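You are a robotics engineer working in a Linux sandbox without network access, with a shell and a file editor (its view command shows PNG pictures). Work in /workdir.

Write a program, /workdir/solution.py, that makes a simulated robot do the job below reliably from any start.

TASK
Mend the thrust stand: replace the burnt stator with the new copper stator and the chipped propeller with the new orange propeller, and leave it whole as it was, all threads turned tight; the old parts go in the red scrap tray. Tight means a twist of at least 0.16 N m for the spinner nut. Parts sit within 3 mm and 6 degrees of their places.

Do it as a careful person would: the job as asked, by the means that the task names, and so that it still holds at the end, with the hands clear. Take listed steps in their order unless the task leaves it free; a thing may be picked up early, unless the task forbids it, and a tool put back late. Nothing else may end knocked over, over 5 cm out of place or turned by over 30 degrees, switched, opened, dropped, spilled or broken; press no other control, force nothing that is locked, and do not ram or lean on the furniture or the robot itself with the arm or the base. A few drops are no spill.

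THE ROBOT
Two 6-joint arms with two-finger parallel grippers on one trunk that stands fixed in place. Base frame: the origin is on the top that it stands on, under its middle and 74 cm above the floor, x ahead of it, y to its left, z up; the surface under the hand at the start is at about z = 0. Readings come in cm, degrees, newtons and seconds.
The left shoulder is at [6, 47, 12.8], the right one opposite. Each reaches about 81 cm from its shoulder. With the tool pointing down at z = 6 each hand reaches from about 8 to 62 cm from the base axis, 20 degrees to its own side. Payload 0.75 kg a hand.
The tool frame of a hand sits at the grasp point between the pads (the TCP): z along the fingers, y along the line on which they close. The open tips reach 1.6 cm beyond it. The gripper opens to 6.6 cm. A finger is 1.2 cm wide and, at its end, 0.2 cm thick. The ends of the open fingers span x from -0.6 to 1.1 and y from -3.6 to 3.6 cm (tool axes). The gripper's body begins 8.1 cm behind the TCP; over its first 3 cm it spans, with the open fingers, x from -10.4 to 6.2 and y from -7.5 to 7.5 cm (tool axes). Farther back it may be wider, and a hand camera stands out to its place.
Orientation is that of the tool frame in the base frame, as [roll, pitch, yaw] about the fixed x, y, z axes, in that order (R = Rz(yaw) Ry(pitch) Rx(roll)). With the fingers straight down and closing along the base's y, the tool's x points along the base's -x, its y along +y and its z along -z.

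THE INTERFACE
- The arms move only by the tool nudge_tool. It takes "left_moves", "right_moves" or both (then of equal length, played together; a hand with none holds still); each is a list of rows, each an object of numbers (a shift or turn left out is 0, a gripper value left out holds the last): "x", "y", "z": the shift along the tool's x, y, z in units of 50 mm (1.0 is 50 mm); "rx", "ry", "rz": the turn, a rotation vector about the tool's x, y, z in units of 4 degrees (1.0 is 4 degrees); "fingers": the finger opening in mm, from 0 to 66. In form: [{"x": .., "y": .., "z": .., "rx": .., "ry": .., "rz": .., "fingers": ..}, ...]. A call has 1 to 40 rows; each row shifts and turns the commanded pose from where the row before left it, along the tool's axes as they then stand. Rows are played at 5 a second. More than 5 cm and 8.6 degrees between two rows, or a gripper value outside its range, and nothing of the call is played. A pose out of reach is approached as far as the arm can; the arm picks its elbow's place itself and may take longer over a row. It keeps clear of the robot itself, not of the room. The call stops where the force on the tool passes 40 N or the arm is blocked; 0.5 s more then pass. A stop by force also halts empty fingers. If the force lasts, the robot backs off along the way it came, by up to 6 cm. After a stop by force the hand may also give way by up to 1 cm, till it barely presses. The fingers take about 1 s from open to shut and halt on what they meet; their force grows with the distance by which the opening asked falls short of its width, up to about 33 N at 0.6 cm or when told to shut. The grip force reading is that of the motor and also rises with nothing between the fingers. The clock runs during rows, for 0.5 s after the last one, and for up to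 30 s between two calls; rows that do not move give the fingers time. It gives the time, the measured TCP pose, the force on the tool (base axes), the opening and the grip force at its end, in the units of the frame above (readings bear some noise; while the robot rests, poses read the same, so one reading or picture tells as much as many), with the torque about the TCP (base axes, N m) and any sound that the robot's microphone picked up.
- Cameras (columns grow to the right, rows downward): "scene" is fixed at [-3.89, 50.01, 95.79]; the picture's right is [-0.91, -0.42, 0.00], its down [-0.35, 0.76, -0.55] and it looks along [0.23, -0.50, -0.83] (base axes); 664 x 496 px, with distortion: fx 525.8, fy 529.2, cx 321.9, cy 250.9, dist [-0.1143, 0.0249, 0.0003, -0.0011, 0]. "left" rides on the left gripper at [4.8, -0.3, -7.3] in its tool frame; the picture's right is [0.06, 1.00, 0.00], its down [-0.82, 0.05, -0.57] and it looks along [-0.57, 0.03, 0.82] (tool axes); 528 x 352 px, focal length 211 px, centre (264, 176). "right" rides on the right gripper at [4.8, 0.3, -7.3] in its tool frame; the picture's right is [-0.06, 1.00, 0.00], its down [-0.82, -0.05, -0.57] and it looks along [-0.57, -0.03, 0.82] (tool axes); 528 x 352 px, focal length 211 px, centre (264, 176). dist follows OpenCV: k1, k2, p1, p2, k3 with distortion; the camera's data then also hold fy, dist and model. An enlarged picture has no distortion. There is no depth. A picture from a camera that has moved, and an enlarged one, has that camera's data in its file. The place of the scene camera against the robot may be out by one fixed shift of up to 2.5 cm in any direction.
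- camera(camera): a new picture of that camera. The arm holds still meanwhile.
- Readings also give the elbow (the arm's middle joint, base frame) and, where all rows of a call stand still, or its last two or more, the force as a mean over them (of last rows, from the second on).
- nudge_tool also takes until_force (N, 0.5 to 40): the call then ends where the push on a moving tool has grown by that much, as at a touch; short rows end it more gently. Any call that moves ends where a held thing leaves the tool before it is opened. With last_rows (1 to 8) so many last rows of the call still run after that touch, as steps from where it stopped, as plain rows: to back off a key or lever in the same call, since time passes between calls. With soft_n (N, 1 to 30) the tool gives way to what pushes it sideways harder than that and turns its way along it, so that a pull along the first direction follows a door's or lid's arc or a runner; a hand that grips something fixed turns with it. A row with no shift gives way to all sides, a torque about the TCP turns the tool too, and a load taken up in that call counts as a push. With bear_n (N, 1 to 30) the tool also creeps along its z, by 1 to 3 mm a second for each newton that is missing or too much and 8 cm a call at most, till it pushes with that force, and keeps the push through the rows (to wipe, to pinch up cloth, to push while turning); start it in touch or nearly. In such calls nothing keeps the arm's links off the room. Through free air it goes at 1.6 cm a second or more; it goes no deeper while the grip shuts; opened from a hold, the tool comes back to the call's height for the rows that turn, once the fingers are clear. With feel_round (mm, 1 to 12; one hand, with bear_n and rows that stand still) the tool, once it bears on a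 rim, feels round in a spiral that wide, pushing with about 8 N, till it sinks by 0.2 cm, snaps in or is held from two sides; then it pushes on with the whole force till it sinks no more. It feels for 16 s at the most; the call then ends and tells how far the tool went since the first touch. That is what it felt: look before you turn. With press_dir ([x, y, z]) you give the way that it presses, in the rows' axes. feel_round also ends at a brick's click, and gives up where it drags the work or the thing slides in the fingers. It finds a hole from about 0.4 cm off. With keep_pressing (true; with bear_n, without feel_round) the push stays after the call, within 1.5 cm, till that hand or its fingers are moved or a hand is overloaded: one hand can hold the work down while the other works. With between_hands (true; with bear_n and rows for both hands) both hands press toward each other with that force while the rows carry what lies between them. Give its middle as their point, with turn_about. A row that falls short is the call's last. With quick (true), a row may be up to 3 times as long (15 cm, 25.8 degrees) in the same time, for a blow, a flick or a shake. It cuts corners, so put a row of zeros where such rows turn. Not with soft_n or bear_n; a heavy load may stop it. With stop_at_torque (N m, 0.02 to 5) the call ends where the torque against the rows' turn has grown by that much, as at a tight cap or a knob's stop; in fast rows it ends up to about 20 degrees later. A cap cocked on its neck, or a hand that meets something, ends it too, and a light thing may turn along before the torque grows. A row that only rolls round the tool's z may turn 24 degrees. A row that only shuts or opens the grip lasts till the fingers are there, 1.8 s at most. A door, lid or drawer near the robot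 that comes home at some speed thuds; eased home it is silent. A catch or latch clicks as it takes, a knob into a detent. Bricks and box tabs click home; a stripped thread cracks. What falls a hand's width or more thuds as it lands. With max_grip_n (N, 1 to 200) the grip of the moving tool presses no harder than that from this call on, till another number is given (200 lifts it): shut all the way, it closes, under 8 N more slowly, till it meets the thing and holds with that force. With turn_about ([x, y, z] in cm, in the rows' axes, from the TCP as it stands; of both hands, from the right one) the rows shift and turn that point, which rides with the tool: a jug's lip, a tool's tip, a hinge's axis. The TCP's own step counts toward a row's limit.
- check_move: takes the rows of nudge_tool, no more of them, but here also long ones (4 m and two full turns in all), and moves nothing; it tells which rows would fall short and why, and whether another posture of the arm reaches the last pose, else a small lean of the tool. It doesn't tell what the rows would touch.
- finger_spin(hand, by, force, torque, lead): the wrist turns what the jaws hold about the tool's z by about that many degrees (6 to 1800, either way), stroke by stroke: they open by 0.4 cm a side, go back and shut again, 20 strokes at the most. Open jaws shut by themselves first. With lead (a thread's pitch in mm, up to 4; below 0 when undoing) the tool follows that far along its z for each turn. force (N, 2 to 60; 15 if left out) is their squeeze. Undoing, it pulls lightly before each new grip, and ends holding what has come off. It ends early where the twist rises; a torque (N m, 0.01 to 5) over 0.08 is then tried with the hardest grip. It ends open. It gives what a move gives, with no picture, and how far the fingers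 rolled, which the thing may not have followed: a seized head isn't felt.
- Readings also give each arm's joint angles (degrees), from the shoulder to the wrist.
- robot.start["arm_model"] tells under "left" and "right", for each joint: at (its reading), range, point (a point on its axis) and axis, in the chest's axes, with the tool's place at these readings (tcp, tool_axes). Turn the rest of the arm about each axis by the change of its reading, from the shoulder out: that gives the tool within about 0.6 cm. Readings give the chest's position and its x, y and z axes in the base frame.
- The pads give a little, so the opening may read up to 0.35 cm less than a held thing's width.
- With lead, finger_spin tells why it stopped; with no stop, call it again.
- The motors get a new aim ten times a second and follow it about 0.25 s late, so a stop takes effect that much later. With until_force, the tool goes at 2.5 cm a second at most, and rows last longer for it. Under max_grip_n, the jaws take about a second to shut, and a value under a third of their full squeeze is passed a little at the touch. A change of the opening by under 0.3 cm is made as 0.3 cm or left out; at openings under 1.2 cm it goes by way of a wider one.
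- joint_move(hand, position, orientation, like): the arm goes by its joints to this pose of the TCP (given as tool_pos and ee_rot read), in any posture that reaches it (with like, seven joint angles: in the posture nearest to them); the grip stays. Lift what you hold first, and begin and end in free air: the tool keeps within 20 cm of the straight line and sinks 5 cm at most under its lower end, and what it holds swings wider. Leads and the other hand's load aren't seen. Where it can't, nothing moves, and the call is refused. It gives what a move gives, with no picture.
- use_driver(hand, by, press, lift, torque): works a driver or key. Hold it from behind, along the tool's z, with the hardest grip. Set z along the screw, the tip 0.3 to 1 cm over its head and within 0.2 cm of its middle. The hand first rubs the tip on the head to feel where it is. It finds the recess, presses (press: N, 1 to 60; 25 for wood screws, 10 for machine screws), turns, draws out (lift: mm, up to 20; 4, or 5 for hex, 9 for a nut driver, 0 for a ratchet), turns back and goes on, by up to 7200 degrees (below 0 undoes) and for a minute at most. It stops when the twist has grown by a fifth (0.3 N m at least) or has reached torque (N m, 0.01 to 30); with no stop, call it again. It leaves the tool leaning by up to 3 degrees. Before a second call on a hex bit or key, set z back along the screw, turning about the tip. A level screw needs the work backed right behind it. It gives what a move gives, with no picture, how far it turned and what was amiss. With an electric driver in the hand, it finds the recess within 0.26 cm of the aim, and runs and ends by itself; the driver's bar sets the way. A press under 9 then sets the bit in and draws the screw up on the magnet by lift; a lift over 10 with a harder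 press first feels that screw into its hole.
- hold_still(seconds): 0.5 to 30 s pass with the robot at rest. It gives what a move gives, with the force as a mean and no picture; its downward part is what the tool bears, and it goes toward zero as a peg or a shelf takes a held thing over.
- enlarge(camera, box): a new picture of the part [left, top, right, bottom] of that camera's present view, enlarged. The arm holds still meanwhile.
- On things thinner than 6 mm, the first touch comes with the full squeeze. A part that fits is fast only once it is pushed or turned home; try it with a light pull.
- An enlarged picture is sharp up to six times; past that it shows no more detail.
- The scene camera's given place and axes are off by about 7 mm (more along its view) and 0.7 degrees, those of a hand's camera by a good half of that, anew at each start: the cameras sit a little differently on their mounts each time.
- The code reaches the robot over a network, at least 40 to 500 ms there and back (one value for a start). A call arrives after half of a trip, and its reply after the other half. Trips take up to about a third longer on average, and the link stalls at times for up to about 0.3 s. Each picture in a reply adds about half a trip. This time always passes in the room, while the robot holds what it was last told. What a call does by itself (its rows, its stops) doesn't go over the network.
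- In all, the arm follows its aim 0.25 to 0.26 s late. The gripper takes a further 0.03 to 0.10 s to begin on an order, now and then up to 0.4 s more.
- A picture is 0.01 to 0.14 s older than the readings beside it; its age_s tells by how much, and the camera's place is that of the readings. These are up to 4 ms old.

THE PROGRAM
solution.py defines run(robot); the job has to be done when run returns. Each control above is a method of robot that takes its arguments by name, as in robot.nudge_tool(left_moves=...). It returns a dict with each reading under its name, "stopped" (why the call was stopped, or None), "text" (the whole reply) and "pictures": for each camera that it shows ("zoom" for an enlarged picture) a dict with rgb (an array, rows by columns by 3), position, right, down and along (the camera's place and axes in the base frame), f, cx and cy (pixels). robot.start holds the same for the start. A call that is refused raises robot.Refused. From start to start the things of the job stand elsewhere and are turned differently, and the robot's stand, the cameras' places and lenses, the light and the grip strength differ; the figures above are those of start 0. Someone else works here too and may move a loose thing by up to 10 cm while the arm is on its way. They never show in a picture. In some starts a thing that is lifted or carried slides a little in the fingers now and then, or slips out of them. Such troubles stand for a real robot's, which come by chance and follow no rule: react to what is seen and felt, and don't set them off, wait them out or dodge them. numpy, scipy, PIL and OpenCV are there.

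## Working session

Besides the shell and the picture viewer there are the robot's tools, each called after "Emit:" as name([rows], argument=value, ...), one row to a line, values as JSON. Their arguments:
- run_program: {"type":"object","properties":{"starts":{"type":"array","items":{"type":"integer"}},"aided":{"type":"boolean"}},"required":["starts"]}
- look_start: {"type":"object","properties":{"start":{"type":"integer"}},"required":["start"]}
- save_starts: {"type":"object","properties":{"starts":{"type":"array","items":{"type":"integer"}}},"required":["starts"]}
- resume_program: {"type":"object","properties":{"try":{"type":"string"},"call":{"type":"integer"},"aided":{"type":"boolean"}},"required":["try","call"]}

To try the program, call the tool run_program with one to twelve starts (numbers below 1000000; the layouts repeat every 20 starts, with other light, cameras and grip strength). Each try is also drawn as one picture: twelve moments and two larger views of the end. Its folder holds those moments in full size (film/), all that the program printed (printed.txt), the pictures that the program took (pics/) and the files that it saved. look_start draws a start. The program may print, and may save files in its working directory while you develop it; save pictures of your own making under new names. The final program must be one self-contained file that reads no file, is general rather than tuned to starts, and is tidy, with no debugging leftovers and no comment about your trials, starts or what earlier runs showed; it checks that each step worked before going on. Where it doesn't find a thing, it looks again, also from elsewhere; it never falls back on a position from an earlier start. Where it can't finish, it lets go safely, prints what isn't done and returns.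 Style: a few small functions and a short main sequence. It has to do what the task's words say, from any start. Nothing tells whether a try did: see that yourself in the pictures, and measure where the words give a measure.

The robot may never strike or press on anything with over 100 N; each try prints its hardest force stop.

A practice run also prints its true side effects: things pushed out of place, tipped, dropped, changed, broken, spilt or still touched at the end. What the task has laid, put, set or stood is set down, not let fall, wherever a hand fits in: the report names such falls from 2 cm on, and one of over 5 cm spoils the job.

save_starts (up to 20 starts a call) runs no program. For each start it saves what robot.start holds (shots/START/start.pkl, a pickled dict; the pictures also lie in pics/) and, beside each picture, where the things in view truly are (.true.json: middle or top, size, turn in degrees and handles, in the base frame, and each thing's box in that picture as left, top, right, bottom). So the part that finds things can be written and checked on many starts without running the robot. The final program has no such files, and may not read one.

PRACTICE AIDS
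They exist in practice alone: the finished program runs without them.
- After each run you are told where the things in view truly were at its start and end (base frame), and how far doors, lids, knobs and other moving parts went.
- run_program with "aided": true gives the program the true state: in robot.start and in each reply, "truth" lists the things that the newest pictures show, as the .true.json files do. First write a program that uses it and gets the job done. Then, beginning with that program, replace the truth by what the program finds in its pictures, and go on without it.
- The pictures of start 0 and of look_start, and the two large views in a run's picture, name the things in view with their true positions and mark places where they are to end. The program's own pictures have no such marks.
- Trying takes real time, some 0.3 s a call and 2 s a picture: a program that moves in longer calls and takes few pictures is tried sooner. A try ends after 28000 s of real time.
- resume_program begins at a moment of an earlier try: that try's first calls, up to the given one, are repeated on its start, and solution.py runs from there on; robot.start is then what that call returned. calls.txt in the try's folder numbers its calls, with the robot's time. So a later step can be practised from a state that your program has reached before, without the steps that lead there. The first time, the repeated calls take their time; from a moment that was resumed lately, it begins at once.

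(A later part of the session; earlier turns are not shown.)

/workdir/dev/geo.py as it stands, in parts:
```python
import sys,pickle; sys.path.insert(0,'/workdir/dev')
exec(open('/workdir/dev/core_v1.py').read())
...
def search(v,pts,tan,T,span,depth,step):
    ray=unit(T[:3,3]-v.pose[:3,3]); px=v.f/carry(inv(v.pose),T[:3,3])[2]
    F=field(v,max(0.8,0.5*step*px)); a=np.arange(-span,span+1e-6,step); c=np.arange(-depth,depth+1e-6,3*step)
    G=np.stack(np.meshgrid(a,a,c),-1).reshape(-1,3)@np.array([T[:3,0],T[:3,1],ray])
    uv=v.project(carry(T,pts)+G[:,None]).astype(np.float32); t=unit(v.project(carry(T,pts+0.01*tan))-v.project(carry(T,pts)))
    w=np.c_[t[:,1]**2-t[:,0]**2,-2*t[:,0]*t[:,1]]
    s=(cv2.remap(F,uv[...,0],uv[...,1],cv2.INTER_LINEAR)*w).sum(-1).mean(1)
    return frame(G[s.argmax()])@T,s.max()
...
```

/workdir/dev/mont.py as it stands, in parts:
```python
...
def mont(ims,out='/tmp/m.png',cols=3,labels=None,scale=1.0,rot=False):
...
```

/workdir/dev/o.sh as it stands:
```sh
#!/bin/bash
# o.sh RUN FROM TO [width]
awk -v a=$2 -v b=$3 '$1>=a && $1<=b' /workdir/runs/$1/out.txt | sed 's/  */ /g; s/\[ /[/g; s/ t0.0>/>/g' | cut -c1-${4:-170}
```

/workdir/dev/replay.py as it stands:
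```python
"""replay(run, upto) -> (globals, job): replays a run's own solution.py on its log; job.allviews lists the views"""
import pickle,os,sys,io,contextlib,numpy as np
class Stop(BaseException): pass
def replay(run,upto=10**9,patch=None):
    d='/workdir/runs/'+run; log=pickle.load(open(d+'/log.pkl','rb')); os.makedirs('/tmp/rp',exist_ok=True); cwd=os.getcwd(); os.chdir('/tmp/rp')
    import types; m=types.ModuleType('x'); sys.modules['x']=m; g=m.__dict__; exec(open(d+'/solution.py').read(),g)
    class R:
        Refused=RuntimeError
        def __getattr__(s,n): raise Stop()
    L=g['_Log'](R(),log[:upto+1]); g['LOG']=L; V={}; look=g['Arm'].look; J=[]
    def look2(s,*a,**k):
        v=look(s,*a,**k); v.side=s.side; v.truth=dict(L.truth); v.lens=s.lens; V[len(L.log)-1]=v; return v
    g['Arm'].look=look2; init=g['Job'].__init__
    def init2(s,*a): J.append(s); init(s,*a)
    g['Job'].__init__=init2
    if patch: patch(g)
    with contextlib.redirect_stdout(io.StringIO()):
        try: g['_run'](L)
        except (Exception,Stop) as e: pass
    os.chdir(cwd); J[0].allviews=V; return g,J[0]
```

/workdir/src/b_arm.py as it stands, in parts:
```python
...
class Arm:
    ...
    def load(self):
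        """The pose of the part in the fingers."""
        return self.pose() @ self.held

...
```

View /tmp/m.png

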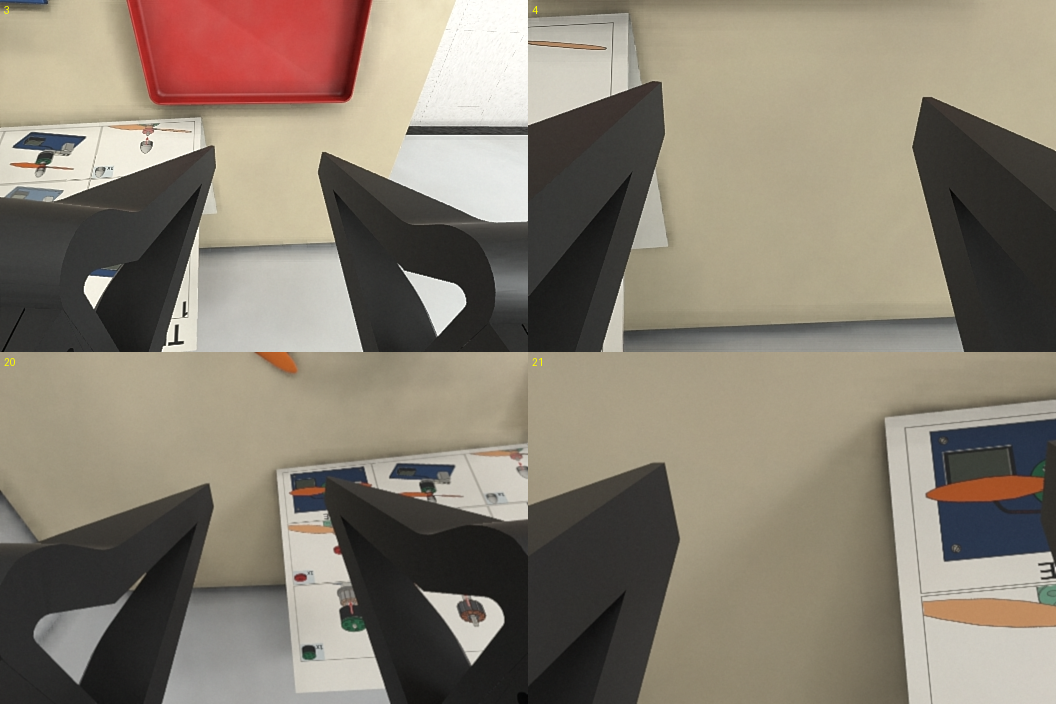

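```bash
cd /workdir && dev/o.sh 016_start104 325 440 190; echo; grep -n "Lost\|Failed" runs/016_start106/out.txt | cut -c1-100; dev/o.sh 016_start106 385 470 190
```

```text
 326 settle <[20.89 21.95 3.17] -19.7 t10.0> 0.200 0.500 -> None miss [-0.01 0.05 0.10] tilt 0.3 F [-1.3, 1.5, 10.3]
 329 inspect burnt stator <[20.96 21.93 0.40] 100.0> 1.200 -> <[20.95 21.97 0.50] 100.0> score 0.81 truth [20.10 22.20 0.40] yaw 11.0 tilt 0
 329 set_down -> True 
 329 > mount new copper stator t=
 329 plan new copper stator <[10.68 -8.22 6.60] -0.4> (left, right) -> (right, <[0.12 0.22 2.65] 60.0>) 
 335 inspect new copper stator <[22.54 -26.46 -0.06] 35.4> 1.200 -> <[22.52 -26.42 -0.08] 35.6> score 0.66 truth [22.10 -26.00 0.00] yaw 6.0 tilt 0
 337 inspect new copper stator <[22.52 -26.42 -0.08] 35.6> 0.500 -> None score 0.69 truth [22.10 -26.00 0.00] yaw 6.0 tilt 0
 337 > find_again new copper stator t=
 347 > find new copper stator (view, view, view) t=
 347 sightings new copper stator (view, view, view) -> (<[22.75 -26.50 0.00] -90.0>, <[35.17 -23.49 0.00] -9.5>, <[51.01 3.45 0.00] -38.7>) 
 350 sightings new copper stator (view) -> (<[22.60 -26.30 0.00] -26.6>) 
 351 inspect new copper stator <[22.60 -26.30 0.00] -26.6> 1.600 -> <[22.53 -26.43 -0.07] -24.8> score 0.60 truth [22.10 -26.00 0.00] yaw 6.0 tilt 0
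 351 plan new copper stator <[10.68 -8.22 6.60] -0.4> (left, right) -> (right, <[0.12 -0.22 2.65] -60.0>) 
 355 inspect new copper stator <[22.53 -26.43 -0.07] -24.8> 1.200 -> <[22.55 -26.55 -0.05] -24.9> score 0.73 truth [22.10 -26.00 0.00] yaw 6.0 tilt 0
 357 inspect new copper stator <[22.55 -26.55 -0.05] -24.9> 0.500 -> <[22.58 -26.58 -0.08] -25.0> score 0.74 truth [22.10 -26.00 0.00] yaw 6.0 tilt 0
 361 settle <[22.60 -26.83 2.57] -85.0> -> None miss [0.05 -0.00 -0.12] tilt 0.7 F [-1.1, -1.0, 3.3]
 362 shut_on new copper stator -> None at <[22.61 -26.60 0.75] -85.4 t0.5> gap 4.10 F [-1.7, -1.5, 1.8] M -0.01
 364 inspect new copper stator <[22.57 -26.63 1.79] -25.0 t0.2> 0.700 0.900 3.000 -> <[22.67 -26.66 1.88] -24.8 t1.0> score 0.69 truth [22.20 -26.10 1.90] yaw 5.0 tilt 0
 364 > slide_on seat t=
 369 inspect new copper stator <[8.69 -10.41 15.08] -0.5 t0.2> 0.700 0.900 3.000 -> <[8.69 -10.36 15.05] -0.6 t0.7> score 0.71 truth [8.10 -10.10 15.20] yaw 30.0 tilt 1
 370 sight_shaft -> True score 0.71 d [-0.05 -0.03 -0.03]
 373 settle <[10.78 -8.51 16.94] -60.9 t0.7> 0.250 0.060 -> None miss [-0.04 -0.02 -0.16] tilt 0.6 F [0.3, -2.8, -2.1]
 374 enter <[10.68 -8.22 6.60] -0.4> 14.200 (0, 0, 0) -> True depth [-0.04 0.07 -1.24] F -2.8
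 376 settle <[10.78 -8.51 12.24] -60.9 t0.7> 0.250 0.060 -> None miss [-0.02 0.03 0.03] tilt 0.3 F [0.5, 9.4, 0.1]
 377 enter <[10.68 -8.22 6.60] -0.4> 9.500 (0, 0, 0) -> True depth [0.01 -0.09 -1.16] F -0.4
 382 inspect new copper stator <[10.63 -8.25 6.57] -0.4> 0.500 -> None score 0.46 truth [10.00 -8.00 6.60] yaw 30.0 tilt 0
 383 inspect new copper stator <[10.63 -8.25 9.47] -0.4> 0.500 -> None score 0.18 truth [10.00 -8.00 6.60] yaw 30.0 tilt 0
 383 confirm_on_shaft new copper stator -> False 
 383 ! slide_on Lost('the new copper stator has not stayed on the shaft')
 383 > find_again new copper stator t=
 390 inspect new copper stator <[10.63 -8.25 6.57] -0.4> 0.500 -> None score 0.40 truth [10.00 -8.00 6.60] yaw 30.0 tilt 0
 391 inspect new copper stator <[10.63 -8.25 9.47] -0.4> 0.500 -> None score 0.22 truth [10.00 -8.00 6.60] yaw 30.0 tilt 0
 391 confirm_on_shaft new copper stator -> False 
 398 > find new copper stator (view, view, view) t=
 398 sightings new copper stator (view, view, view) -> (<[11.00 -7.00 0.00] 0.0>, <[56.35 -7.05 0.00] -26.6>) 
 401 sightings new copper stator (view) -> (<[10.75 -7.00 0.00] -90.0>) 
 402 inspect new copper stator <[10.75 -7.00 0.00] -90.0> 1.600 -> None score 0.44 truth [10.00 -8.00 6.60] yaw 30.0 tilt 0
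 408 sightings new copper stator (view) -> () 
 409 inspect new copper stator <[56.35 -7.05 0.00] -26.6> 1.600 -> None score 0.22 truth [10.00 -8.00 6.60] yaw 30.0 tilt 0
 439 sightings new copper stator [12] -> (<[14.25 -16.50 0.00] -90.0>, <[12.00 -4.25 0.00] -90.0>, <[50.37 -2.78 0.00] -14.0>) 

190: 526        ! find Failed('the knurled drive hub is not to be found')
191: 526      ! find_again Failed('the knurled drive hub is not to be found')
192: 526    ! mount Failed('the knurled drive hub is not to be found')
 387 settle <[32.16 2.73 17.02] 61.6 t9.3> 0.250 0.060 -> None miss [-0.01 -0.04 0.25] tilt 0.4 F [-5.4, -12.2, -4.7]
 388 enter <[32.27 2.67 6.60] 1.6> 14.200 (0, 0, 0) -> True depth [0.02 0.19 -0.72] F 0.7
 390 settle <[32.16 2.73 12.32] 61.6 t9.3> 0.250 0.060 -> None miss [-0.00 0.05 -0.01] tilt 0.1 F [5.8, 13.7, 0.2]
 391 enter <[32.27 2.67 6.60] 1.6> 9.500 (0, 0, 0) -> False depth [-0.01 -0.08 -0.55] F -2.9
 394 settle <[32.16 2.73 12.32] 61.6 t9.3> 0.250 0.060 -> None miss [0.05 0.01 0.07] tilt 0.7 F [3.2, 5.2, 1.5]
 395 enter <[32.27 2.67 6.60] 1.6> 9.500 (0, 0, 0) -> True depth [0.00 -0.04 -0.93] F -3.3
 400 inspect new copper stator <[32.15 2.71 6.51] 1.6> 0.500 -> <[32.17 2.72 6.50] 1.3> score 0.42 truth [30.00 2.10 6.60] yaw 150.0 tilt 0
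 400 confirm_on_shaft new copper stator -> True 
 400 slide_on -> True 
 400 > mount motor bell t=
 400 plan motor bell <[32.27 2.67 6.80] 1.6> (left, right) -> (left, <[0.25 0.00 3.25] -0.0>) 
 406 inspect motor bell <[8.90 15.46 -0.06] 0.0> 1.200 -> <[8.94 15.47 -0.07] 0.5> score 0.78 truth [7.10 15.30 0.05] yaw -90.0 tilt 0
 408 inspect motor bell <[8.94 15.47 -0.07] 0.5> 0.500 -> <[8.90 15.50 -0.08] 0.1> score 0.77 truth [7.10 15.30 0.05] yaw -90.0 tilt 0
 411 settle <[9.15 15.50 3.17] 0.1> -> None miss [-0.03 0.01 0.03] tilt 0.3 F [0.0, -0.9, -3.7]
 412 shut_on motor bell -> None at <[8.99 15.50 1.58] 0.1 t0.2> gap 5.13 F [0.0, -1.4, -0.1] M -0.01
 414 inspect motor bell <[9.16 15.58 1.66] -0.4 t0.6> 0.700 0.900 3.000 -> <[9.06 15.59 1.64] 0.1 t1.2> score 0.73 truth [7.20 15.40 1.75] yaw -91.0 tilt 0
 414 > slide_on seat t=
 418 inspect motor bell <[33.26 6.08 14.98] 1.4 t0.1> 0.700 0.900 3.000 -> <[33.25 6.10 14.92] 1.3 t0.4> score 0.75 truth [31.20 5.30 15.05] yaw -89.0 tilt 1
 419 sight_shaft -> True score 0.69 d [-0.11 0.09 0.02]
 422 settle <[32.52 2.77 14.98] 1.3 t0.6> 0.250 0.060 -> None miss [-0.02 0.02 -0.24] tilt 0.5 F [7.6, -12.3, 1.2]
 423 enter <[32.27 2.67 6.80] 1.6> 11.300 (0, 0, 0) -> True depth [-0.06 -0.00 -0.80] F 0.1
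 428 inspect motor bell <[32.16 2.76 6.82] 1.6> 0.500 -> <[32.17 2.64 6.75] 1.2> score 0.60 truth [30.00 1.90 6.85] yaw -90.0 tilt 0
 428 confirm_on_shaft motor bell -> True 
 428 slide_on -> True 
 428 > mount knurled drive hub t=
 428 plan knurled drive hub <[32.27 2.67 10.10] 1.6> (left, right) -> (left, <[0.12 0.22 1.95] 60.0>) 
 433 inspect knurled drive hub <[48.57 22.42 -0.13] 0.0> 1.200 -> None score 0.07 truth [45.40 26.60 0.00] yaw -92.0 tilt 1
 433 > find_again knurled drive hub t=
 443 > find knurled drive hub (view, view, view) t=
 443 sightings knurled drive hub (view, view, view) -> () 
```

```bash
cd /workdir && grep -h " enter " runs/016_*/out.txt | sed 's/  */ /g' | awk '{print}' | python3 -c "
import sys,re
r=[]
for l in sys.stdin:
    m=re.search(r'> (\S+) \(.*-> (\w+) depth \[(.*?)\] F (\S+)',l); d=[float(x) for x in m[3].split()]; nut='14.00]' in l
    r.append((nut,float(m[1]),d[2],float(m[4])))
for nut in (0,1):
  for z in (14.2,11.3,9.5):
    v=sorted((d,f) for n,zz,d,f in r if n==nut and zz==z)
    if v: print(nut,z,' '.join('%.2f/%.0f'%x for x in v))
"; cat > /tmp/t.py <<'E'
import sys; sys.path.insert(0,'/workdir/dev')
from replay import *; from mont import mont
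g,j=replay('016_start106',445)
ks=[k for k in j.allviews if k>=433]
ims=[j.allviews[k].rgb.astype(np.uint8) for k in ks]
for k in ks[1:3]:
    v=j.allviews[k]; ims.append(np.dstack([g['bare'](v.rgb)*255,g['grey'](v.rgb)*255,0*v.rgb[...,0]]).astype(np.uint8))
mont(ims,labels=ks+['bare/grey']*2,cols=3)
E
python3 /tmp/t.py
```

```text
0 14.2 -1.41/-5 -1.30/-1 -1.30/1 -1.27/-0 -1.24/-3 -1.21/-2 -1.18/-0 -1.13/-4 -1.07/-1 -1.06/-0 -1.05/0 -1.04/-1 -1.02/-1 -1.02/-1 -1.00/-2 -0.99/0 -0.98/-3 -0.97/-4 -0.96/-3 -0.96/0 -0.96/1 -0.94/-4 -0.94/2 -0.93/2 -0.93/4 -0.92/-5 -0.89/-3 -0.87/-3 -0.86/2 -0.84/-7 -0.82/-2 -0.82/-1 -0.82/1 -0.79/-4 -0.79/3 -0.77/1 -0.72/1 -0.69/2 -0.67/3 -0.66/1 -0.63/-7 -0.53/-2 -0.46/3 -0.32/7 -0.27/2 -0.23/6
0 11.3 -1.38/-2 -1.34/-3 -1.21/-4 -0.98/-0 -0.97/-3 -0.95/1 -0.89/1 -0.80/-3 -0.80/0 -0.62/1 -0.59/2 -0.58/2 -0.48/-4 -0.46/3 -0.35/2 0.03/10 0.08/7 0.08/10 0.08/10 0.09/7 0.11/14
0 9.5 -1.16/-0 -1.09/-2 -1.09/-0 -0.96/2 -0.93/-3 -0.90/-2 -0.77/1 -0.75/-3 -0.75/1 -0.68/1 -0.60/0 -0.59/-1 -0.55/-3 -0.49/0 -0.48/2 -0.37/-2 -0.35/1 -0.35/2 -0.31/1 -0.31/2 -0.29/-1 -0.28/2 -0.28/6 -0.27/7 -0.26/-0 -0.26/9 -0.25/-1 -0.25/8 -0.22/7 -0.22/12 -0.21/4 -0.21/11 -0.20/4 -0.20/7 -0.18/3 -0.13/2 0.03/6
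1 14.2 -0.67/7 -0.66/-2 -0.58/7 -0.56/6 -0.51/-1 -0.48/5 -0.45/4 -0.45/6 -0.38/2 -0.30/6
```

View /tmp/m.png

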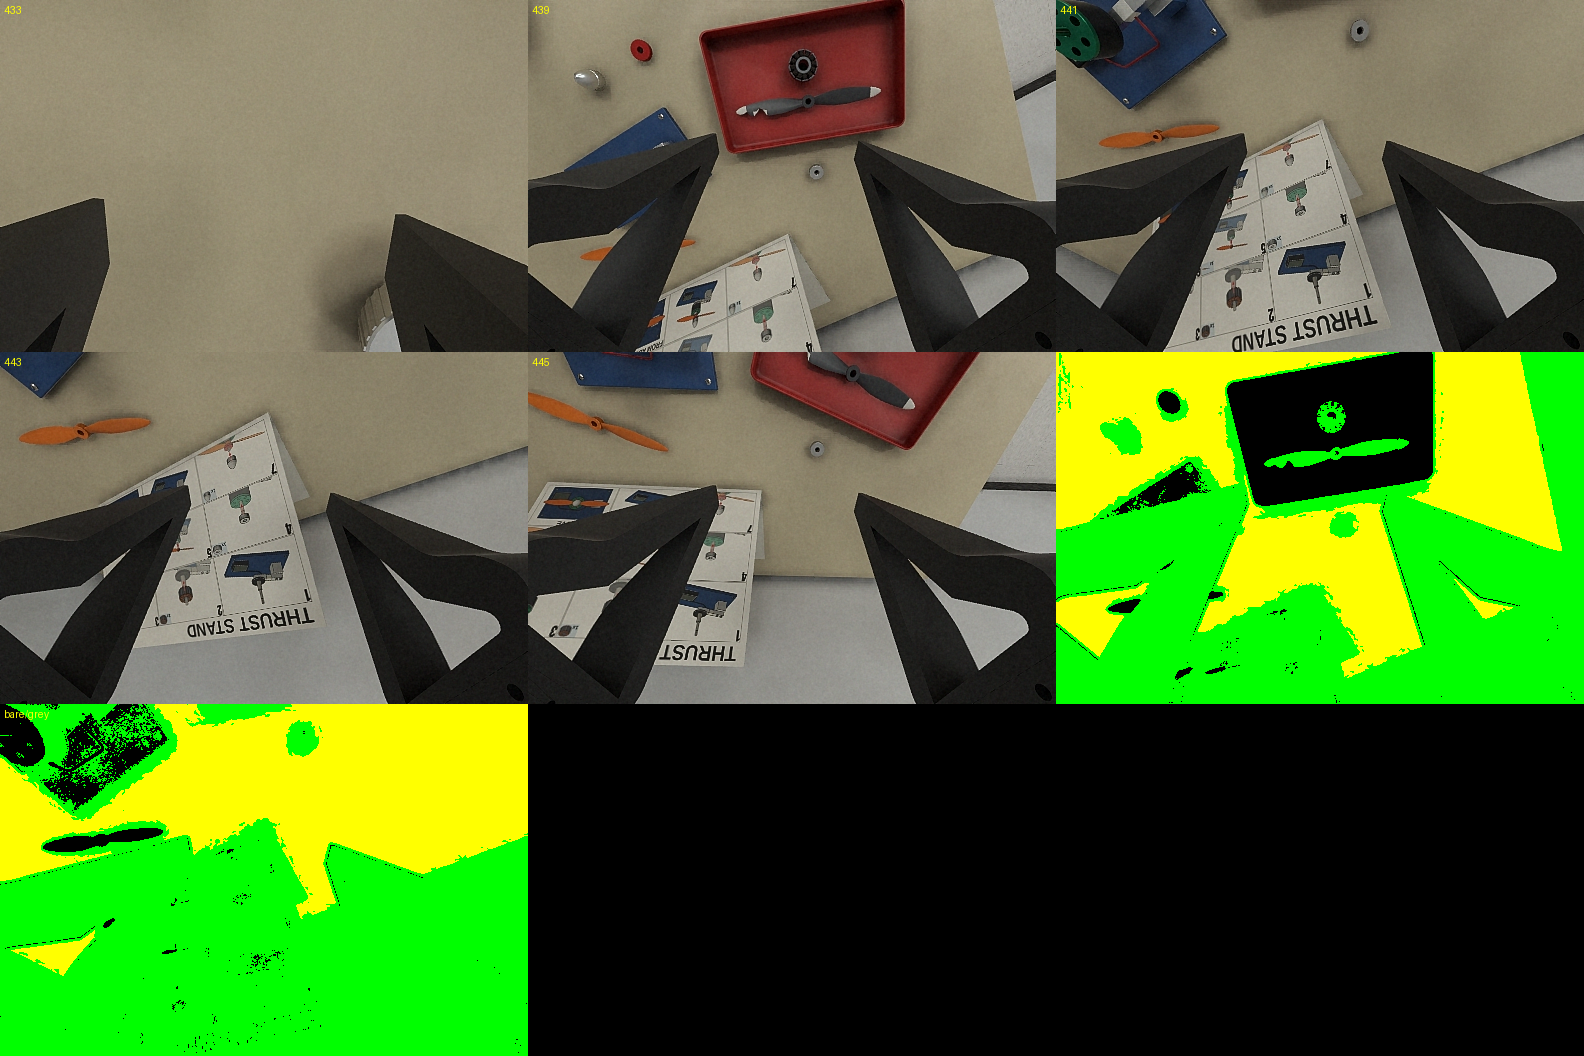

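```bash
cd /workdir && dev/o.sh 016_start101 316 350 190; python3 - <<'E'
import pickle,numpy as np
for s in range(100,112):
    log=pickle.load(open('/workdir/runs/016_start%d/log.pkl'%s,'rb')); last={}
    # moves of things that are not near a hand
    for i,(n,k,r) in enumerate(log):
        for t in r.get('truth') or []:
            if 'centre' not in t or 'leaflet' in t['name']: continue
            c=np.array(t['centre']); p=last.get(t['name'])
            if p is not None and c[2]<2.2 and p[0][2]<2.2 and np.linalg.norm(c-p[0])>1.0: print(s,t['name'],'call',p[1],'->',i,p[0],c,'yaw',p[2],t['yaw'],'tilt',t['tilt'])
            last[t['name']]=(c,i,t['yaw'])
log=pickle.load(open('/workdir/runs/016_start101/log.pkl','rb'))
for i in range(324,331):
    n,k,r=log[i]; print(i,n,len(k.get('right_moves',[])),r.get('time_s'),r.get('right_tool_pos'),r.get('right_finger_gap'),r.get('sound'),[(t['centre'],t['tilt']) for t in r.get('truth',[]) if 'copper' in t['name']])
E
grep -h "Lost\|-> None score" runs/016_start10[3578]/out.txt runs/016_start10[129]/out.txt runs/016_start11?/out.txt | sed 's/  */ /g' | cut -c1-150
```

```text
 321 inspect new copper stator <[41.10 -34.58 -0.17] 66.5> 1.200 -> <[41.05 -34.58 -0.11] 66.7> score 0.72 truth [41.40 -34.50 0.00] yaw -23.0 tilt 0
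 323 inspect new copper stator <[41.05 -34.58 -0.11] 66.7> 0.500 -> <[41.03 -34.58 -0.10] 66.8> score 0.71 truth [41.40 -34.50 0.00] yaw -23.0 tilt 0
 324 settle <[41.26 -34.68 2.55] -23.2> -> None miss [-0.08 0.02 -0.11] tilt 0.3 F [0.0, 0.0, 3.2]
 325 shut_on new copper stator -> None at <[41.04 -34.61 0.72] -23.0 t0.1> gap 4.09 F [4.0, 1.6, 11.2] M 0.0
 327 inspect new copper stator <[41.16 -34.68 1.54] 66.9 t0.4> 0.700 0.900 3.000 -> <[41.16 -34.68 1.58] 66.6 t1.2> score 0.70 truth [41.50 -34.50 1.70] yaw -23.0 tilt 0
 327 > slide_on seat t=
 328 ! slide_on Lost('the new copper stator has slipped from the fingers')
 328 > find_again new copper stator t=653.3
 338 > find new copper stator (view, view, view) t=
 338 sightings new copper stator (view, view, view) -> [5] 
 341 sightings new copper stator (view) -> (<[42.30 -31.65 0.00] 18.4>, <[64.75 -32.00 0.00] 0.0>, <[64.25 -24.50 0.00] 0.0>) 
 342 inspect new copper stator <[42.30 -31.65 0.00] 18.4> 1.600 -> <[42.13 -31.82 -0.10] 13.3> score 0.59 truth [42.40 -31.70 0.00] yaw -17.0 tilt 0
 342 plan new copper stator <[34.77 -3.02 6.60] -0.1> (left, right) -> (right, <[-0.12 0.22 2.65] 120.0>) 
 346 inspect new copper stator <[42.13 -31.82 -0.10] 13.3> 1.200 -> <[42.11 -31.81 -0.11] 13.4> score 0.70 truth [42.40 -31.70 0.00] yaw -17.0 tilt 0
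 348 inspect new copper stator <[42.11 -31.81 -0.11] 13.4> 0.500 -> <[42.08 -31.81 -0.10] 13.6> score 0.67 truth [42.40 -31.70 0.00] yaw -17.0 tilt 0
101 motor bell call 448 -> 449 [ 47.1 -19.8   1.7] [ 52.5 -17.    1.7] yaw -91.0 -91.0 tilt 0
101 red prop washer call 623 -> 624 [19.3 -9.9  0.4] [19.2 -9.9  2.1] yaw -90.0 -90.0 tilt 0
103 new orange propeller call 407 -> 408 [ 31.2 -11.7   0.6] [ 24.9 -12.7   0.6] yaw -170.0 -169.0 tilt 0
105 new copper stator call 286 -> 287 [ 16.3 -36.5   1.2] [ 18.5 -37.2   1.2] yaw -48.0 -46.0 tilt 0
105 new copper stator call 287 -> 288 [ 18.5 -37.2   1.2] [ 21.7 -38.2   1.2] yaw -46.0 -39.0 tilt 0
106 knurled drive hub call 382 -> 433 [46.8 21.3  0.6] [45.4 26.6  0.6] yaw -93.0 -92.0 tilt 1
106 knurled drive hub call 433 -> 434 [45.4 26.6  0.6] [44.8 28.7  0.6] yaw -92.0 -94.0 tilt 0
324 nudge_tool 7 646.7 [41.58, -34.46, 2.5] 5.8 None [([41.4, -34.5, 1.2], 0)]
325 nudge_tool 2 648.3 [41.66, -34.5, 2.43] 4.09 None [([41.4, -34.5, 1.2], 0)]
326 nudge_tool 5 650.2 [41.69, -34.55, 4.15] 4.09 None [([41.4, -34.5, 2.9], 0)]
327 enlarge 0 None None None None [([41.5, -34.5, 2.9], 0)]
328 nudge_tool 9 653.3 [41.72, -34.53, 11.44] 0.0 None [([42.4, -31.7, 1.2], 0)]
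329 nudge_tool 2 655.3 [41.72, -34.51, 11.44] 5.82 None [([42.4, -31.7, 1.2], 0)]
330 nudge_tool 1 656.4 [41.72, -34.51, 11.44] 5.82 None [([42.4, -31.7, 1.2], 0)]
 409 inspect new orange propeller <[ 31.47 -11.86 -0.09] 10.7 t0.0> 1.200 -> None score 0.06 truth [ 24.90 -12.70 0.05] yaw -169.0 tilt 0
 288 inspect new copper stator <[ 15.22 -36.44 -0.03] 41.4 t0.0> 1.200 -> None score 0.04 truth [ 21.70 -38.20 0.00] yaw -39.0 tilt 0
 435 inspect new orange propeller <[35.32 -7.19 11.32] 91.7 t0.0> 0.500 -> None score 0.31 truth [35.00 -7.90 11.35] yaw 90.0 tilt 0
 435 ! slide_on Lost('the new orange propeller has not stayed on the shaft')
 307 inspect new copper stator <[32.36 -4.02 14.57] -0.7 t0.5> 0.700 0.900 3.000 -> None score 0.69 truth [32.00 -3.70 14.70] yaw 90.0 tilt 1
 328 ! slide_on Lost('the new copper stator has slipped from the fingers')
 449 inspect motor bell <[ 46.46 -20.13 -0.01] 0.0 t0.0> 1.200 -> None score 0.06 truth [ 52.50 -17.00 0.05] yaw -91.0 tilt 0
```

```bash
cd /workdir && ls && wc -l src/*.py && cat src/a_base.py
```

```text
__pycache__
dev
out.txt
pics
runs
shots
solution.py
src
start0
  316 src/a_base.py
  279 src/b_arm.py
  304 src/c_bench.py
  261 src/d_job.py
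 1160 total
"""Mends the thrust stand: takes its stack apart, swaps stator and propeller, and builds it up again.

Lengths are in cm and angles in degrees. A pose is a 4 x 4 matrix; that of a part lies in the middle of its foot.
"""
from dataclasses import dataclass, replace
from itertools import product
from typing import Callable

import cv2
import numpy as np
from numpy.linalg import inv, norm
from scipy.optimize import least_squares, minimize


class Failed(Exception):
    """A step cannot be done."""


class Lost(Failed):
    """A part is not where it should be."""


# ---------------------------------------------------------------- geometry

def frame(shift=(0, 0, 0), turn=(0, 0, 0)):
    T = np.eye(4)
    T[:3, :3], T[:3, 3] = cv2.Rodrigues(np.radians(np.array(turn, float)))[0], shift
    return T


def turned(yaw):
    return frame(turn=(0, 0, yaw))


def raised(T, dz):
    return frame((0, 0, dz)) @ T


def turn_of(T):
    return np.degrees(cv2.Rodrigues(np.ascontiguousarray(T[:3, :3]))[0].ravel())


def heading(v):
    return np.degrees(np.arctan2(v[1], v[0]))


def carry(T, points):
    return np.asarray(points, float) @ T[:3, :3].T + T[:3, 3]


def unit(v):
    return v / (norm(v, axis=-1, keepdims=True) + 1e-9)


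def apart(A, B):
    """Distance between two poses as seen from above."""
    return norm(A[:2, 3] - B[:2, 3])


def angle_between(A, B):
    return norm(turn_of(A @ inv(B)))


def pose_of(position, *axes):
    u, _, vt = np.linalg.svd(np.transpose(axes))
    T = frame(position)
    T[:3, :3] = u @ vt
    return T


# ---------------------------------------------------------------- colours

def ratio(rgb, a, b):
    return np.log((rgb[..., a] + 8) / (rgb[..., b] + 8))


def blue(rgb):
    return (ratio(rgb, 2, 0) > 0.45) & (ratio(rgb, 2, 1) > 0.15)


def green(rgb):
    return (ratio(rgb, 1, 0) > 0.4) & (ratio(rgb, 1, 2) > 0.05)


def red(rgb):
    return (ratio(rgb, 0, 1) > 0.55) & (ratio(rgb, 1, 2) < 0.3)


def orange(rgb):
    return (ratio(rgb, 0, 1) > 0.25) & (ratio(rgb, 1, 2) > 0.35)


def grey(rgb):
    return (abs(ratio(rgb, 0, 1)) < 0.3) & (abs(ratio(rgb, 1, 2)) < 0.35)


def dark(rgb):
    return grey(rgb) & (rgb.max(-1) < 110)


def bare(rgb):
    """The pixels of a picture that show the empty table: wide, even patches of its beige."""
    smooth = cv2.GaussianBlur(np.log(rgb + 12), (0, 0), 1.0)
    even = np.hypot(*np.gradient(smooth, axis=(0, 1))).max(-1) < 0.025
    tint = np.dstack([ratio(rgb, 0, 1), ratio(rgb, 1, 2)])
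    beige = even & grey(rgb) & (rgb.max(-1) > 80) & (tint.sum(-1) > 0.05)
    if beige.sum() < 1000:
        return np.zeros_like(beige)
    usual = np.median(tint[beige], axis=0)
    _, labels, stats, _ = cv2.connectedComponentsWithStats((even & (rgb.max(-1) > 60)).astype(np.uint8), connectivity=4)
    wide = [i for i in np.flatnonzero(stats[:, 4] > 400) if i and norm(np.median(tint[labels == i], axis=0) - usual) < 0.06]
    return np.isin(labels, wide) & (norm(cv2.blur(tint, (3, 3)) - usual, axis=-1) < 0.14)


# ---------------------------------------------------------------- shapes

ALL, NEAR, FAR = (-180, 180), (-70, 70), (110, 250)  # arcs of a rim, counted from the side that faces the camera
PLATE = np.array([6.5, 10.5, 0.7])  # half width, half length and height of the stand's plate
TRAY, TRAY_FLOOR = np.array([8.5, 14.0, 3.0]), 0.4  # the same for the scrap tray, and the height of its floor
SHAFT_TOP = 14.2
SHAFT_RIMS = [(0.29, SHAFT_TOP, ALL), (0.4, 14.0, ALL)]
TUBE_TOP, THREAD_TOP, PITCH = 9.5, 14.0, 0.125


def joined(curves):
    return [np.vstack(c) for c in zip(*curves)]


def segment(a, b, n):
    a, b = np.array(a, float), np.array(b, float)
    return np.linspace(a, b, n + 2)[1:-1], np.tile(b - a, (n, 1))


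def rim_outline(rims, eye):
    """Points and tangents of rims (radius, height, arc) round the z axis, for a camera at eye."""
    curves = []
    for r, z, (first, last) in rims:
        a = np.radians(heading(eye) + np.linspace(first, last, int((last - first) / 15 * (1 + r)), endpoint=False))
        curves.append((np.c_[r * np.cos(a), r * np.sin(a), z + 0 * a], np.c_[-np.sin(a), np.cos(a), 0 * a]))
    return joined(curves)


def dome_outline(eye):
    """The far contour of the spinner nut's dome."""
    t = np.sin(np.linspace(0, 1.5, 300))
    r, z = 1.327 * (1 - t ** 1.9) ** 0.6, 1.39 + 2.01 * t
    a = np.radians(np.linspace(95, 265, 48))
    facing = np.gradient(z) * (norm(eye[:2]) * np.cos(a)[:, None] - r) - np.gradient(r) * (eye[2] - z)
    k, a = (facing > 0).argmax(1), a + np.radians(heading(eye))
    points = np.c_[r[k] * np.cos(a), r[k] * np.sin(a), z[k]]
    return points, np.gradient(points, axis=0)


def plate_outline(eye):
    corners = PLATE * [(1, 1, 1), (-1, 1, 1), (-1, -1, 1), (1, -1, 1), (1, 1, 1)]
    sides = []
    for a, b in zip(corners, corners[1:]):
        drop = [0, 0, PLATE[2] * (np.cross(b - a, eye - a)[2] < 0)]
        sides.append(segment(a - drop, b - drop, 50))
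    return joined(sides)


def finger_outline(gap):
    corners = np.array([(1.09, 0.84, 0.18), (0.79, 0.18, 1.68), (0.79, 0, 1.68), (-0.19, 0, 1.65), (-1.11, 0.25, -0.85)])
    curves = []
    for s in (-1, 1):
        p = (corners + [0, gap / 2, 0]) * [1, s, 1]
        curves += [segment(*(p[i], p[i + 1])[::s], 12) for i in (0, 2, 3)]
    return joined(curves)


def bored(radius, height, bore, foot=True):
    """The rims of a chamfered disc with a hole."""
    rims = [(radius, height - 0.06, ALL), (radius - 0.06, height, NEAR), (bore, height - 0.06, ALL), (bore + 0.06, height, FAR)]
    return rims + [(radius, 0.06, NEAR)] * foot


@dataclass(eq=False)
class Part:
    name: str
    seat: float  # height of its foot on the stand
    height: float
    width: float  # where the fingers take it
    grip: float  # height of the fingertips over its foot
    rims: list
    colour: Callable
    face: float  # a radius at which its top shows that colour
    fold: int = 0  # how often its looks repeat in a turn; 0 if it is plain
    marks: tuple = ()  # the radii at which that shows
    blade: float = 0.0  # how far it reaches along its x
    hollow: float = 0.0  # how far over its foot the hole for the shaft begins
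    ledges: tuple = ()  # other heights at which its foot may come to rest on the shaft
    domed: bool = False

    def outline(self, eye):
        return joined([rim_outline(self.rims, eye)] + ([dome_outline(eye)] if self.domed else []))

    @property
    def half(self):
        """Half its extent along its x and y."""
        return np.array([max(self.blade, self.width / 2), self.width / 2])

    def spine(self, pose):
        """Points along the part as it lies at a pose."""
        return carry(pose, [(x, 0, self.height) for x in np.linspace(-self.blade, self.blade, int(self.blade) * 2 + 1)])


NUT_RIMS = [(1.395, 1.37, (-80, 80)), (1.327, 1.39, (-80, 80)), (1.39, 0.05, NEAR)]
NUT = Part("spinner nut", 13.2, 3.4, 2.8, 0.45, NUT_RIMS, grey, 0.3, ledges=(THREAD_TOP,), domed=True)
WASHER = Part("red prop washer", 12.4, 0.7, 2.8, 0.2, bored(1.392, 0.7, 0.44), red, 0.9)
OLD_PROP = Part("chipped propeller", 11.3, 1.1, 2.0, 0.35, bored(0.994, 1.1, 0.44), dark, 0.75, 2, (4, 5, 6, 7, 8), blade=11.4)
HUB = Part("knurled drive hub", 10.1, 1.2, 2.4, 0.3, bored(1.193, 1.2, 0.44), grey, 0.8)
BELL = Part("motor bell", 6.8, 3.3, 5.2, 1.6, bored(2.585, 3.3, 0.44, False), green, 1.0, 6, (1.55, 1.7, 1.85), hollow=2.9)
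OLD_STATOR = Part("burnt stator", 6.6, 2.4, 4.2, 1.0, bored(1.093, 2.4, 0.745, False), dark, 1.5, 12, ledges=(TUBE_TOP,))
NEW_PROP = replace(OLD_PROP, name="new orange propeller", colour=orange)
NEW_STATOR = replace(OLD_STATOR, name="new copper stator", colour=orange, marks=(1.4, 1.55, 1.7))


# ---------------------------------------------------------------- pictures

class View:
    """A picture of a hand camera, with the joint angles and the camera's pose at which it was taken."""

    def __init__(self, picture, q, pose):
        self.rgb, self.q, self.pose = picture["rgb"].astype(np.float32), q, pose
        self.f, self.centre = picture["f"], np.array([picture["cx"], picture["cy"]]) - 0.5

    def project(self, points, pose=None):
        d = carry(inv(self.pose if pose is None else pose), points)
        return self.centre + self.f * d[..., :2] / np.maximum(d[..., 2:], 1e-3)

    def sample(self, uv, image=None):
        uv, image = uv.astype(np.float32), self.rgb if image is None else image.astype(np.float32)
        return cv2.remap(image, uv[..., 0], uv[..., 1], cv2.INTER_LINEAR)

    def shows(self, mask, points):
        """Whether a mask over the picture is set at these points of the room (rows by columns by 3)."""
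        return self.sample(self.project(points), mask) > 0.5

    def edges(self, points, tangents, reach, test, pose):
        """The strongest edges that pass a colour test across an outline: its points, their pixels and the normals."""
        uv = self.project(points, pose)
        t = unit(self.project(points + 0.01 * tangents, pose) - uv)
        normal = np.stack([-t[:, 1], t[:, 0]], 1)
        s = np.arange(-reach - 3, reach + 3.01, 0.5)
        across = uv[:, None] + normal[:, None] * s[:, None]
        line, within = self.sample(across), self.sample(across, np.ones(self.rgb.shape[:2])) > 0.99
        inner, outer = line[:, :-12], line[:, 12:]
        slope = ((line[:, 7:-5] - line[:, 5:-7]) * unit(outer - inner)).sum(-1)
        score = slope * (test(inner, outer) & within[:, :-12] & within[:, 12:])
        i, k = np.arange(len(uv)), np.clip(score.argmax(1), 1, score.shape[1] - 2)
        a, b, c = slope[i, k - 1], slope[i, k], slope[i, k + 1]
        ok = (score[i, k] > 8) & (b >= a) & (b >= c)
        found = uv + normal * (s[k + 6] + 0.25 * (a - c) / np.minimum(a - 2 * b + c, -1e-6))[:, None]
        return points[ok], found[ok], normal[ok]

    def misfit(self, edges, pose):
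        points, found, normal = edges
        return ((self.project(points, pose) - found) * normal).sum(1)

    def fit_camera(self, pose, outline, test, spread):
        """The camera's pose that lays an outline on the picture's edges, and those edges (None if it does not fit)."""
        x = np.zeros(6)
        moved = lambda x: pose @ frame(x[:3], x[3:])
        for reach in (40, 25, 12, 6, 3, 2):
            edges = self.edges(*outline(moved(x)[:3, 3]), reach, test, moved(x))
            x = least_squares(lambda x: np.r_[self.misfit(edges, moved(x)), 0.5 * x / spread], x, loss="cauchy", f_scale=reach / 4).x
        fits = len(edges[0]) >= 45 and np.median(abs(self.misfit(edges, moved(x)))) < 0.5
        return moved(x), edges if fits else None

    def edge_field(self, sigma):
        """The edges' directions as doubled angles, each weighted by how much it stands out from its surroundings."""
        gy, gx = np.gradient(cv2.GaussianBlur(self.rgb, (0, 0), sigma) * sigma, axis=(0, 1))
        xx, yy, xy = (gx * gx).sum(-1), (gy * gy).sum(-1), (gx * gy).sum(-1)
        around = xx + yy + 2 * cv2.GaussianBlur(xx + yy, (0, 0), 2 * sigma + 2) + 6
        return (1.6 * np.dstack([xx - yy, 2 * xy]) / around[..., None]).astype(np.float32)

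    def agreement(self, field, curve, pose, shifts=np.zeros((1, 3))):
        """How well an outline at a pose follows the picture's edges, for each shift of it."""
        points = carry(pose, curve[0])
        t = unit(self.project(carry(pose, curve[0] + 0.01 * unit(curve[1]))) - self.project(points))
        expected = np.c_[t[:, 1] ** 2 - t[:, 0] ** 2, -2 * t[:, 0] * t[:, 1]]
        return (self.sample(self.project(points + shifts[:, None]), field) * expected).sum(-1).mean(1)

    def locate(self, outline, pose, span, depth=0.7, tilt=0.0):
        """The pose near a guess at which an outline fits best, and a score; tilt is how far it may well lean."""
        pixels = self.f / norm(pose[:3, 3] - self.pose[:3, 3])
        for step in (max(0.08, span / 20), 0.025):
            curve = outline(carry(inv(pose), self.pose[:3, 3]))
            middle = frame(curve[0].mean(0))
            axes = np.array([pose[:3, 0], pose[:3, 1], 3 * unit((pose @ middle)[:3, 3] - self.pose[:3, 3])])
            field, across = self.edge_field(max(0.7, 0.45 * step * pixels)), np.arange(-span, span + 0.01, step)
            shifts = np.array(list(product(across, across, np.arange(-depth / 3, depth / 3 + 0.01, step)))) @ axes
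            pose = frame(shifts[self.agreement(field, curve, pose, shifts).argmax()]) @ pose
            span, depth = 2 * step, min(depth, 0.45)
        moved = lambda x: frame(0.02 * x[:3] @ axes) @ pose @ middle @ frame(turn=(*x[3:] * tilt, 0)) @ inv(middle)
        cost = lambda x: 0.002 * x[3:] @ x[3:] - self.agreement(field, curve, moved(x))[0]
        best = minimize(cost, np.zeros(5), method="Nelder-Mead", options=dict(initial_simplex=np.eye(6, 5, -1), xatol=0.05))
        return moved(best.x), -best.fun

    def circles(self, colour, pose, radii, z):
        """Where circles round a pose show a colour: the share of the radii, for each degree."""
        a = np.radians(np.arange(360))
        points = np.array([np.c_[r * np.cos(a), r * np.sin(a), z + 0 * a] for r in radii])
        return self.shows(colour(self.rgb), carry(pose, points)).mean(0)

    def twist(self, part, pose):
        """By how much a part is turned against a pose, as far as its looks tell."""
        share = self.circles(part.colour, pose, part.marks, part.height - (0.55 if part.blade else 0.05))
        return np.angle(share @ np.exp(1j * part.fold * np.radians(np.arange(360))), deg=True) / part.fold

    def recognise(self, part, pose, span, depth=0.7, tilt=0.0):
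        """The pose of a part near a guess, or None if neither shape nor colour bear it out."""
        pose, score = self.locate(part.outline, pose, span, depth, tilt)
        coloured = self.circles(part.colour, pose, [part.face], part.height - 0.05).mean()
        return pose if score > 0.36 and coloured > 0.35 else None
```

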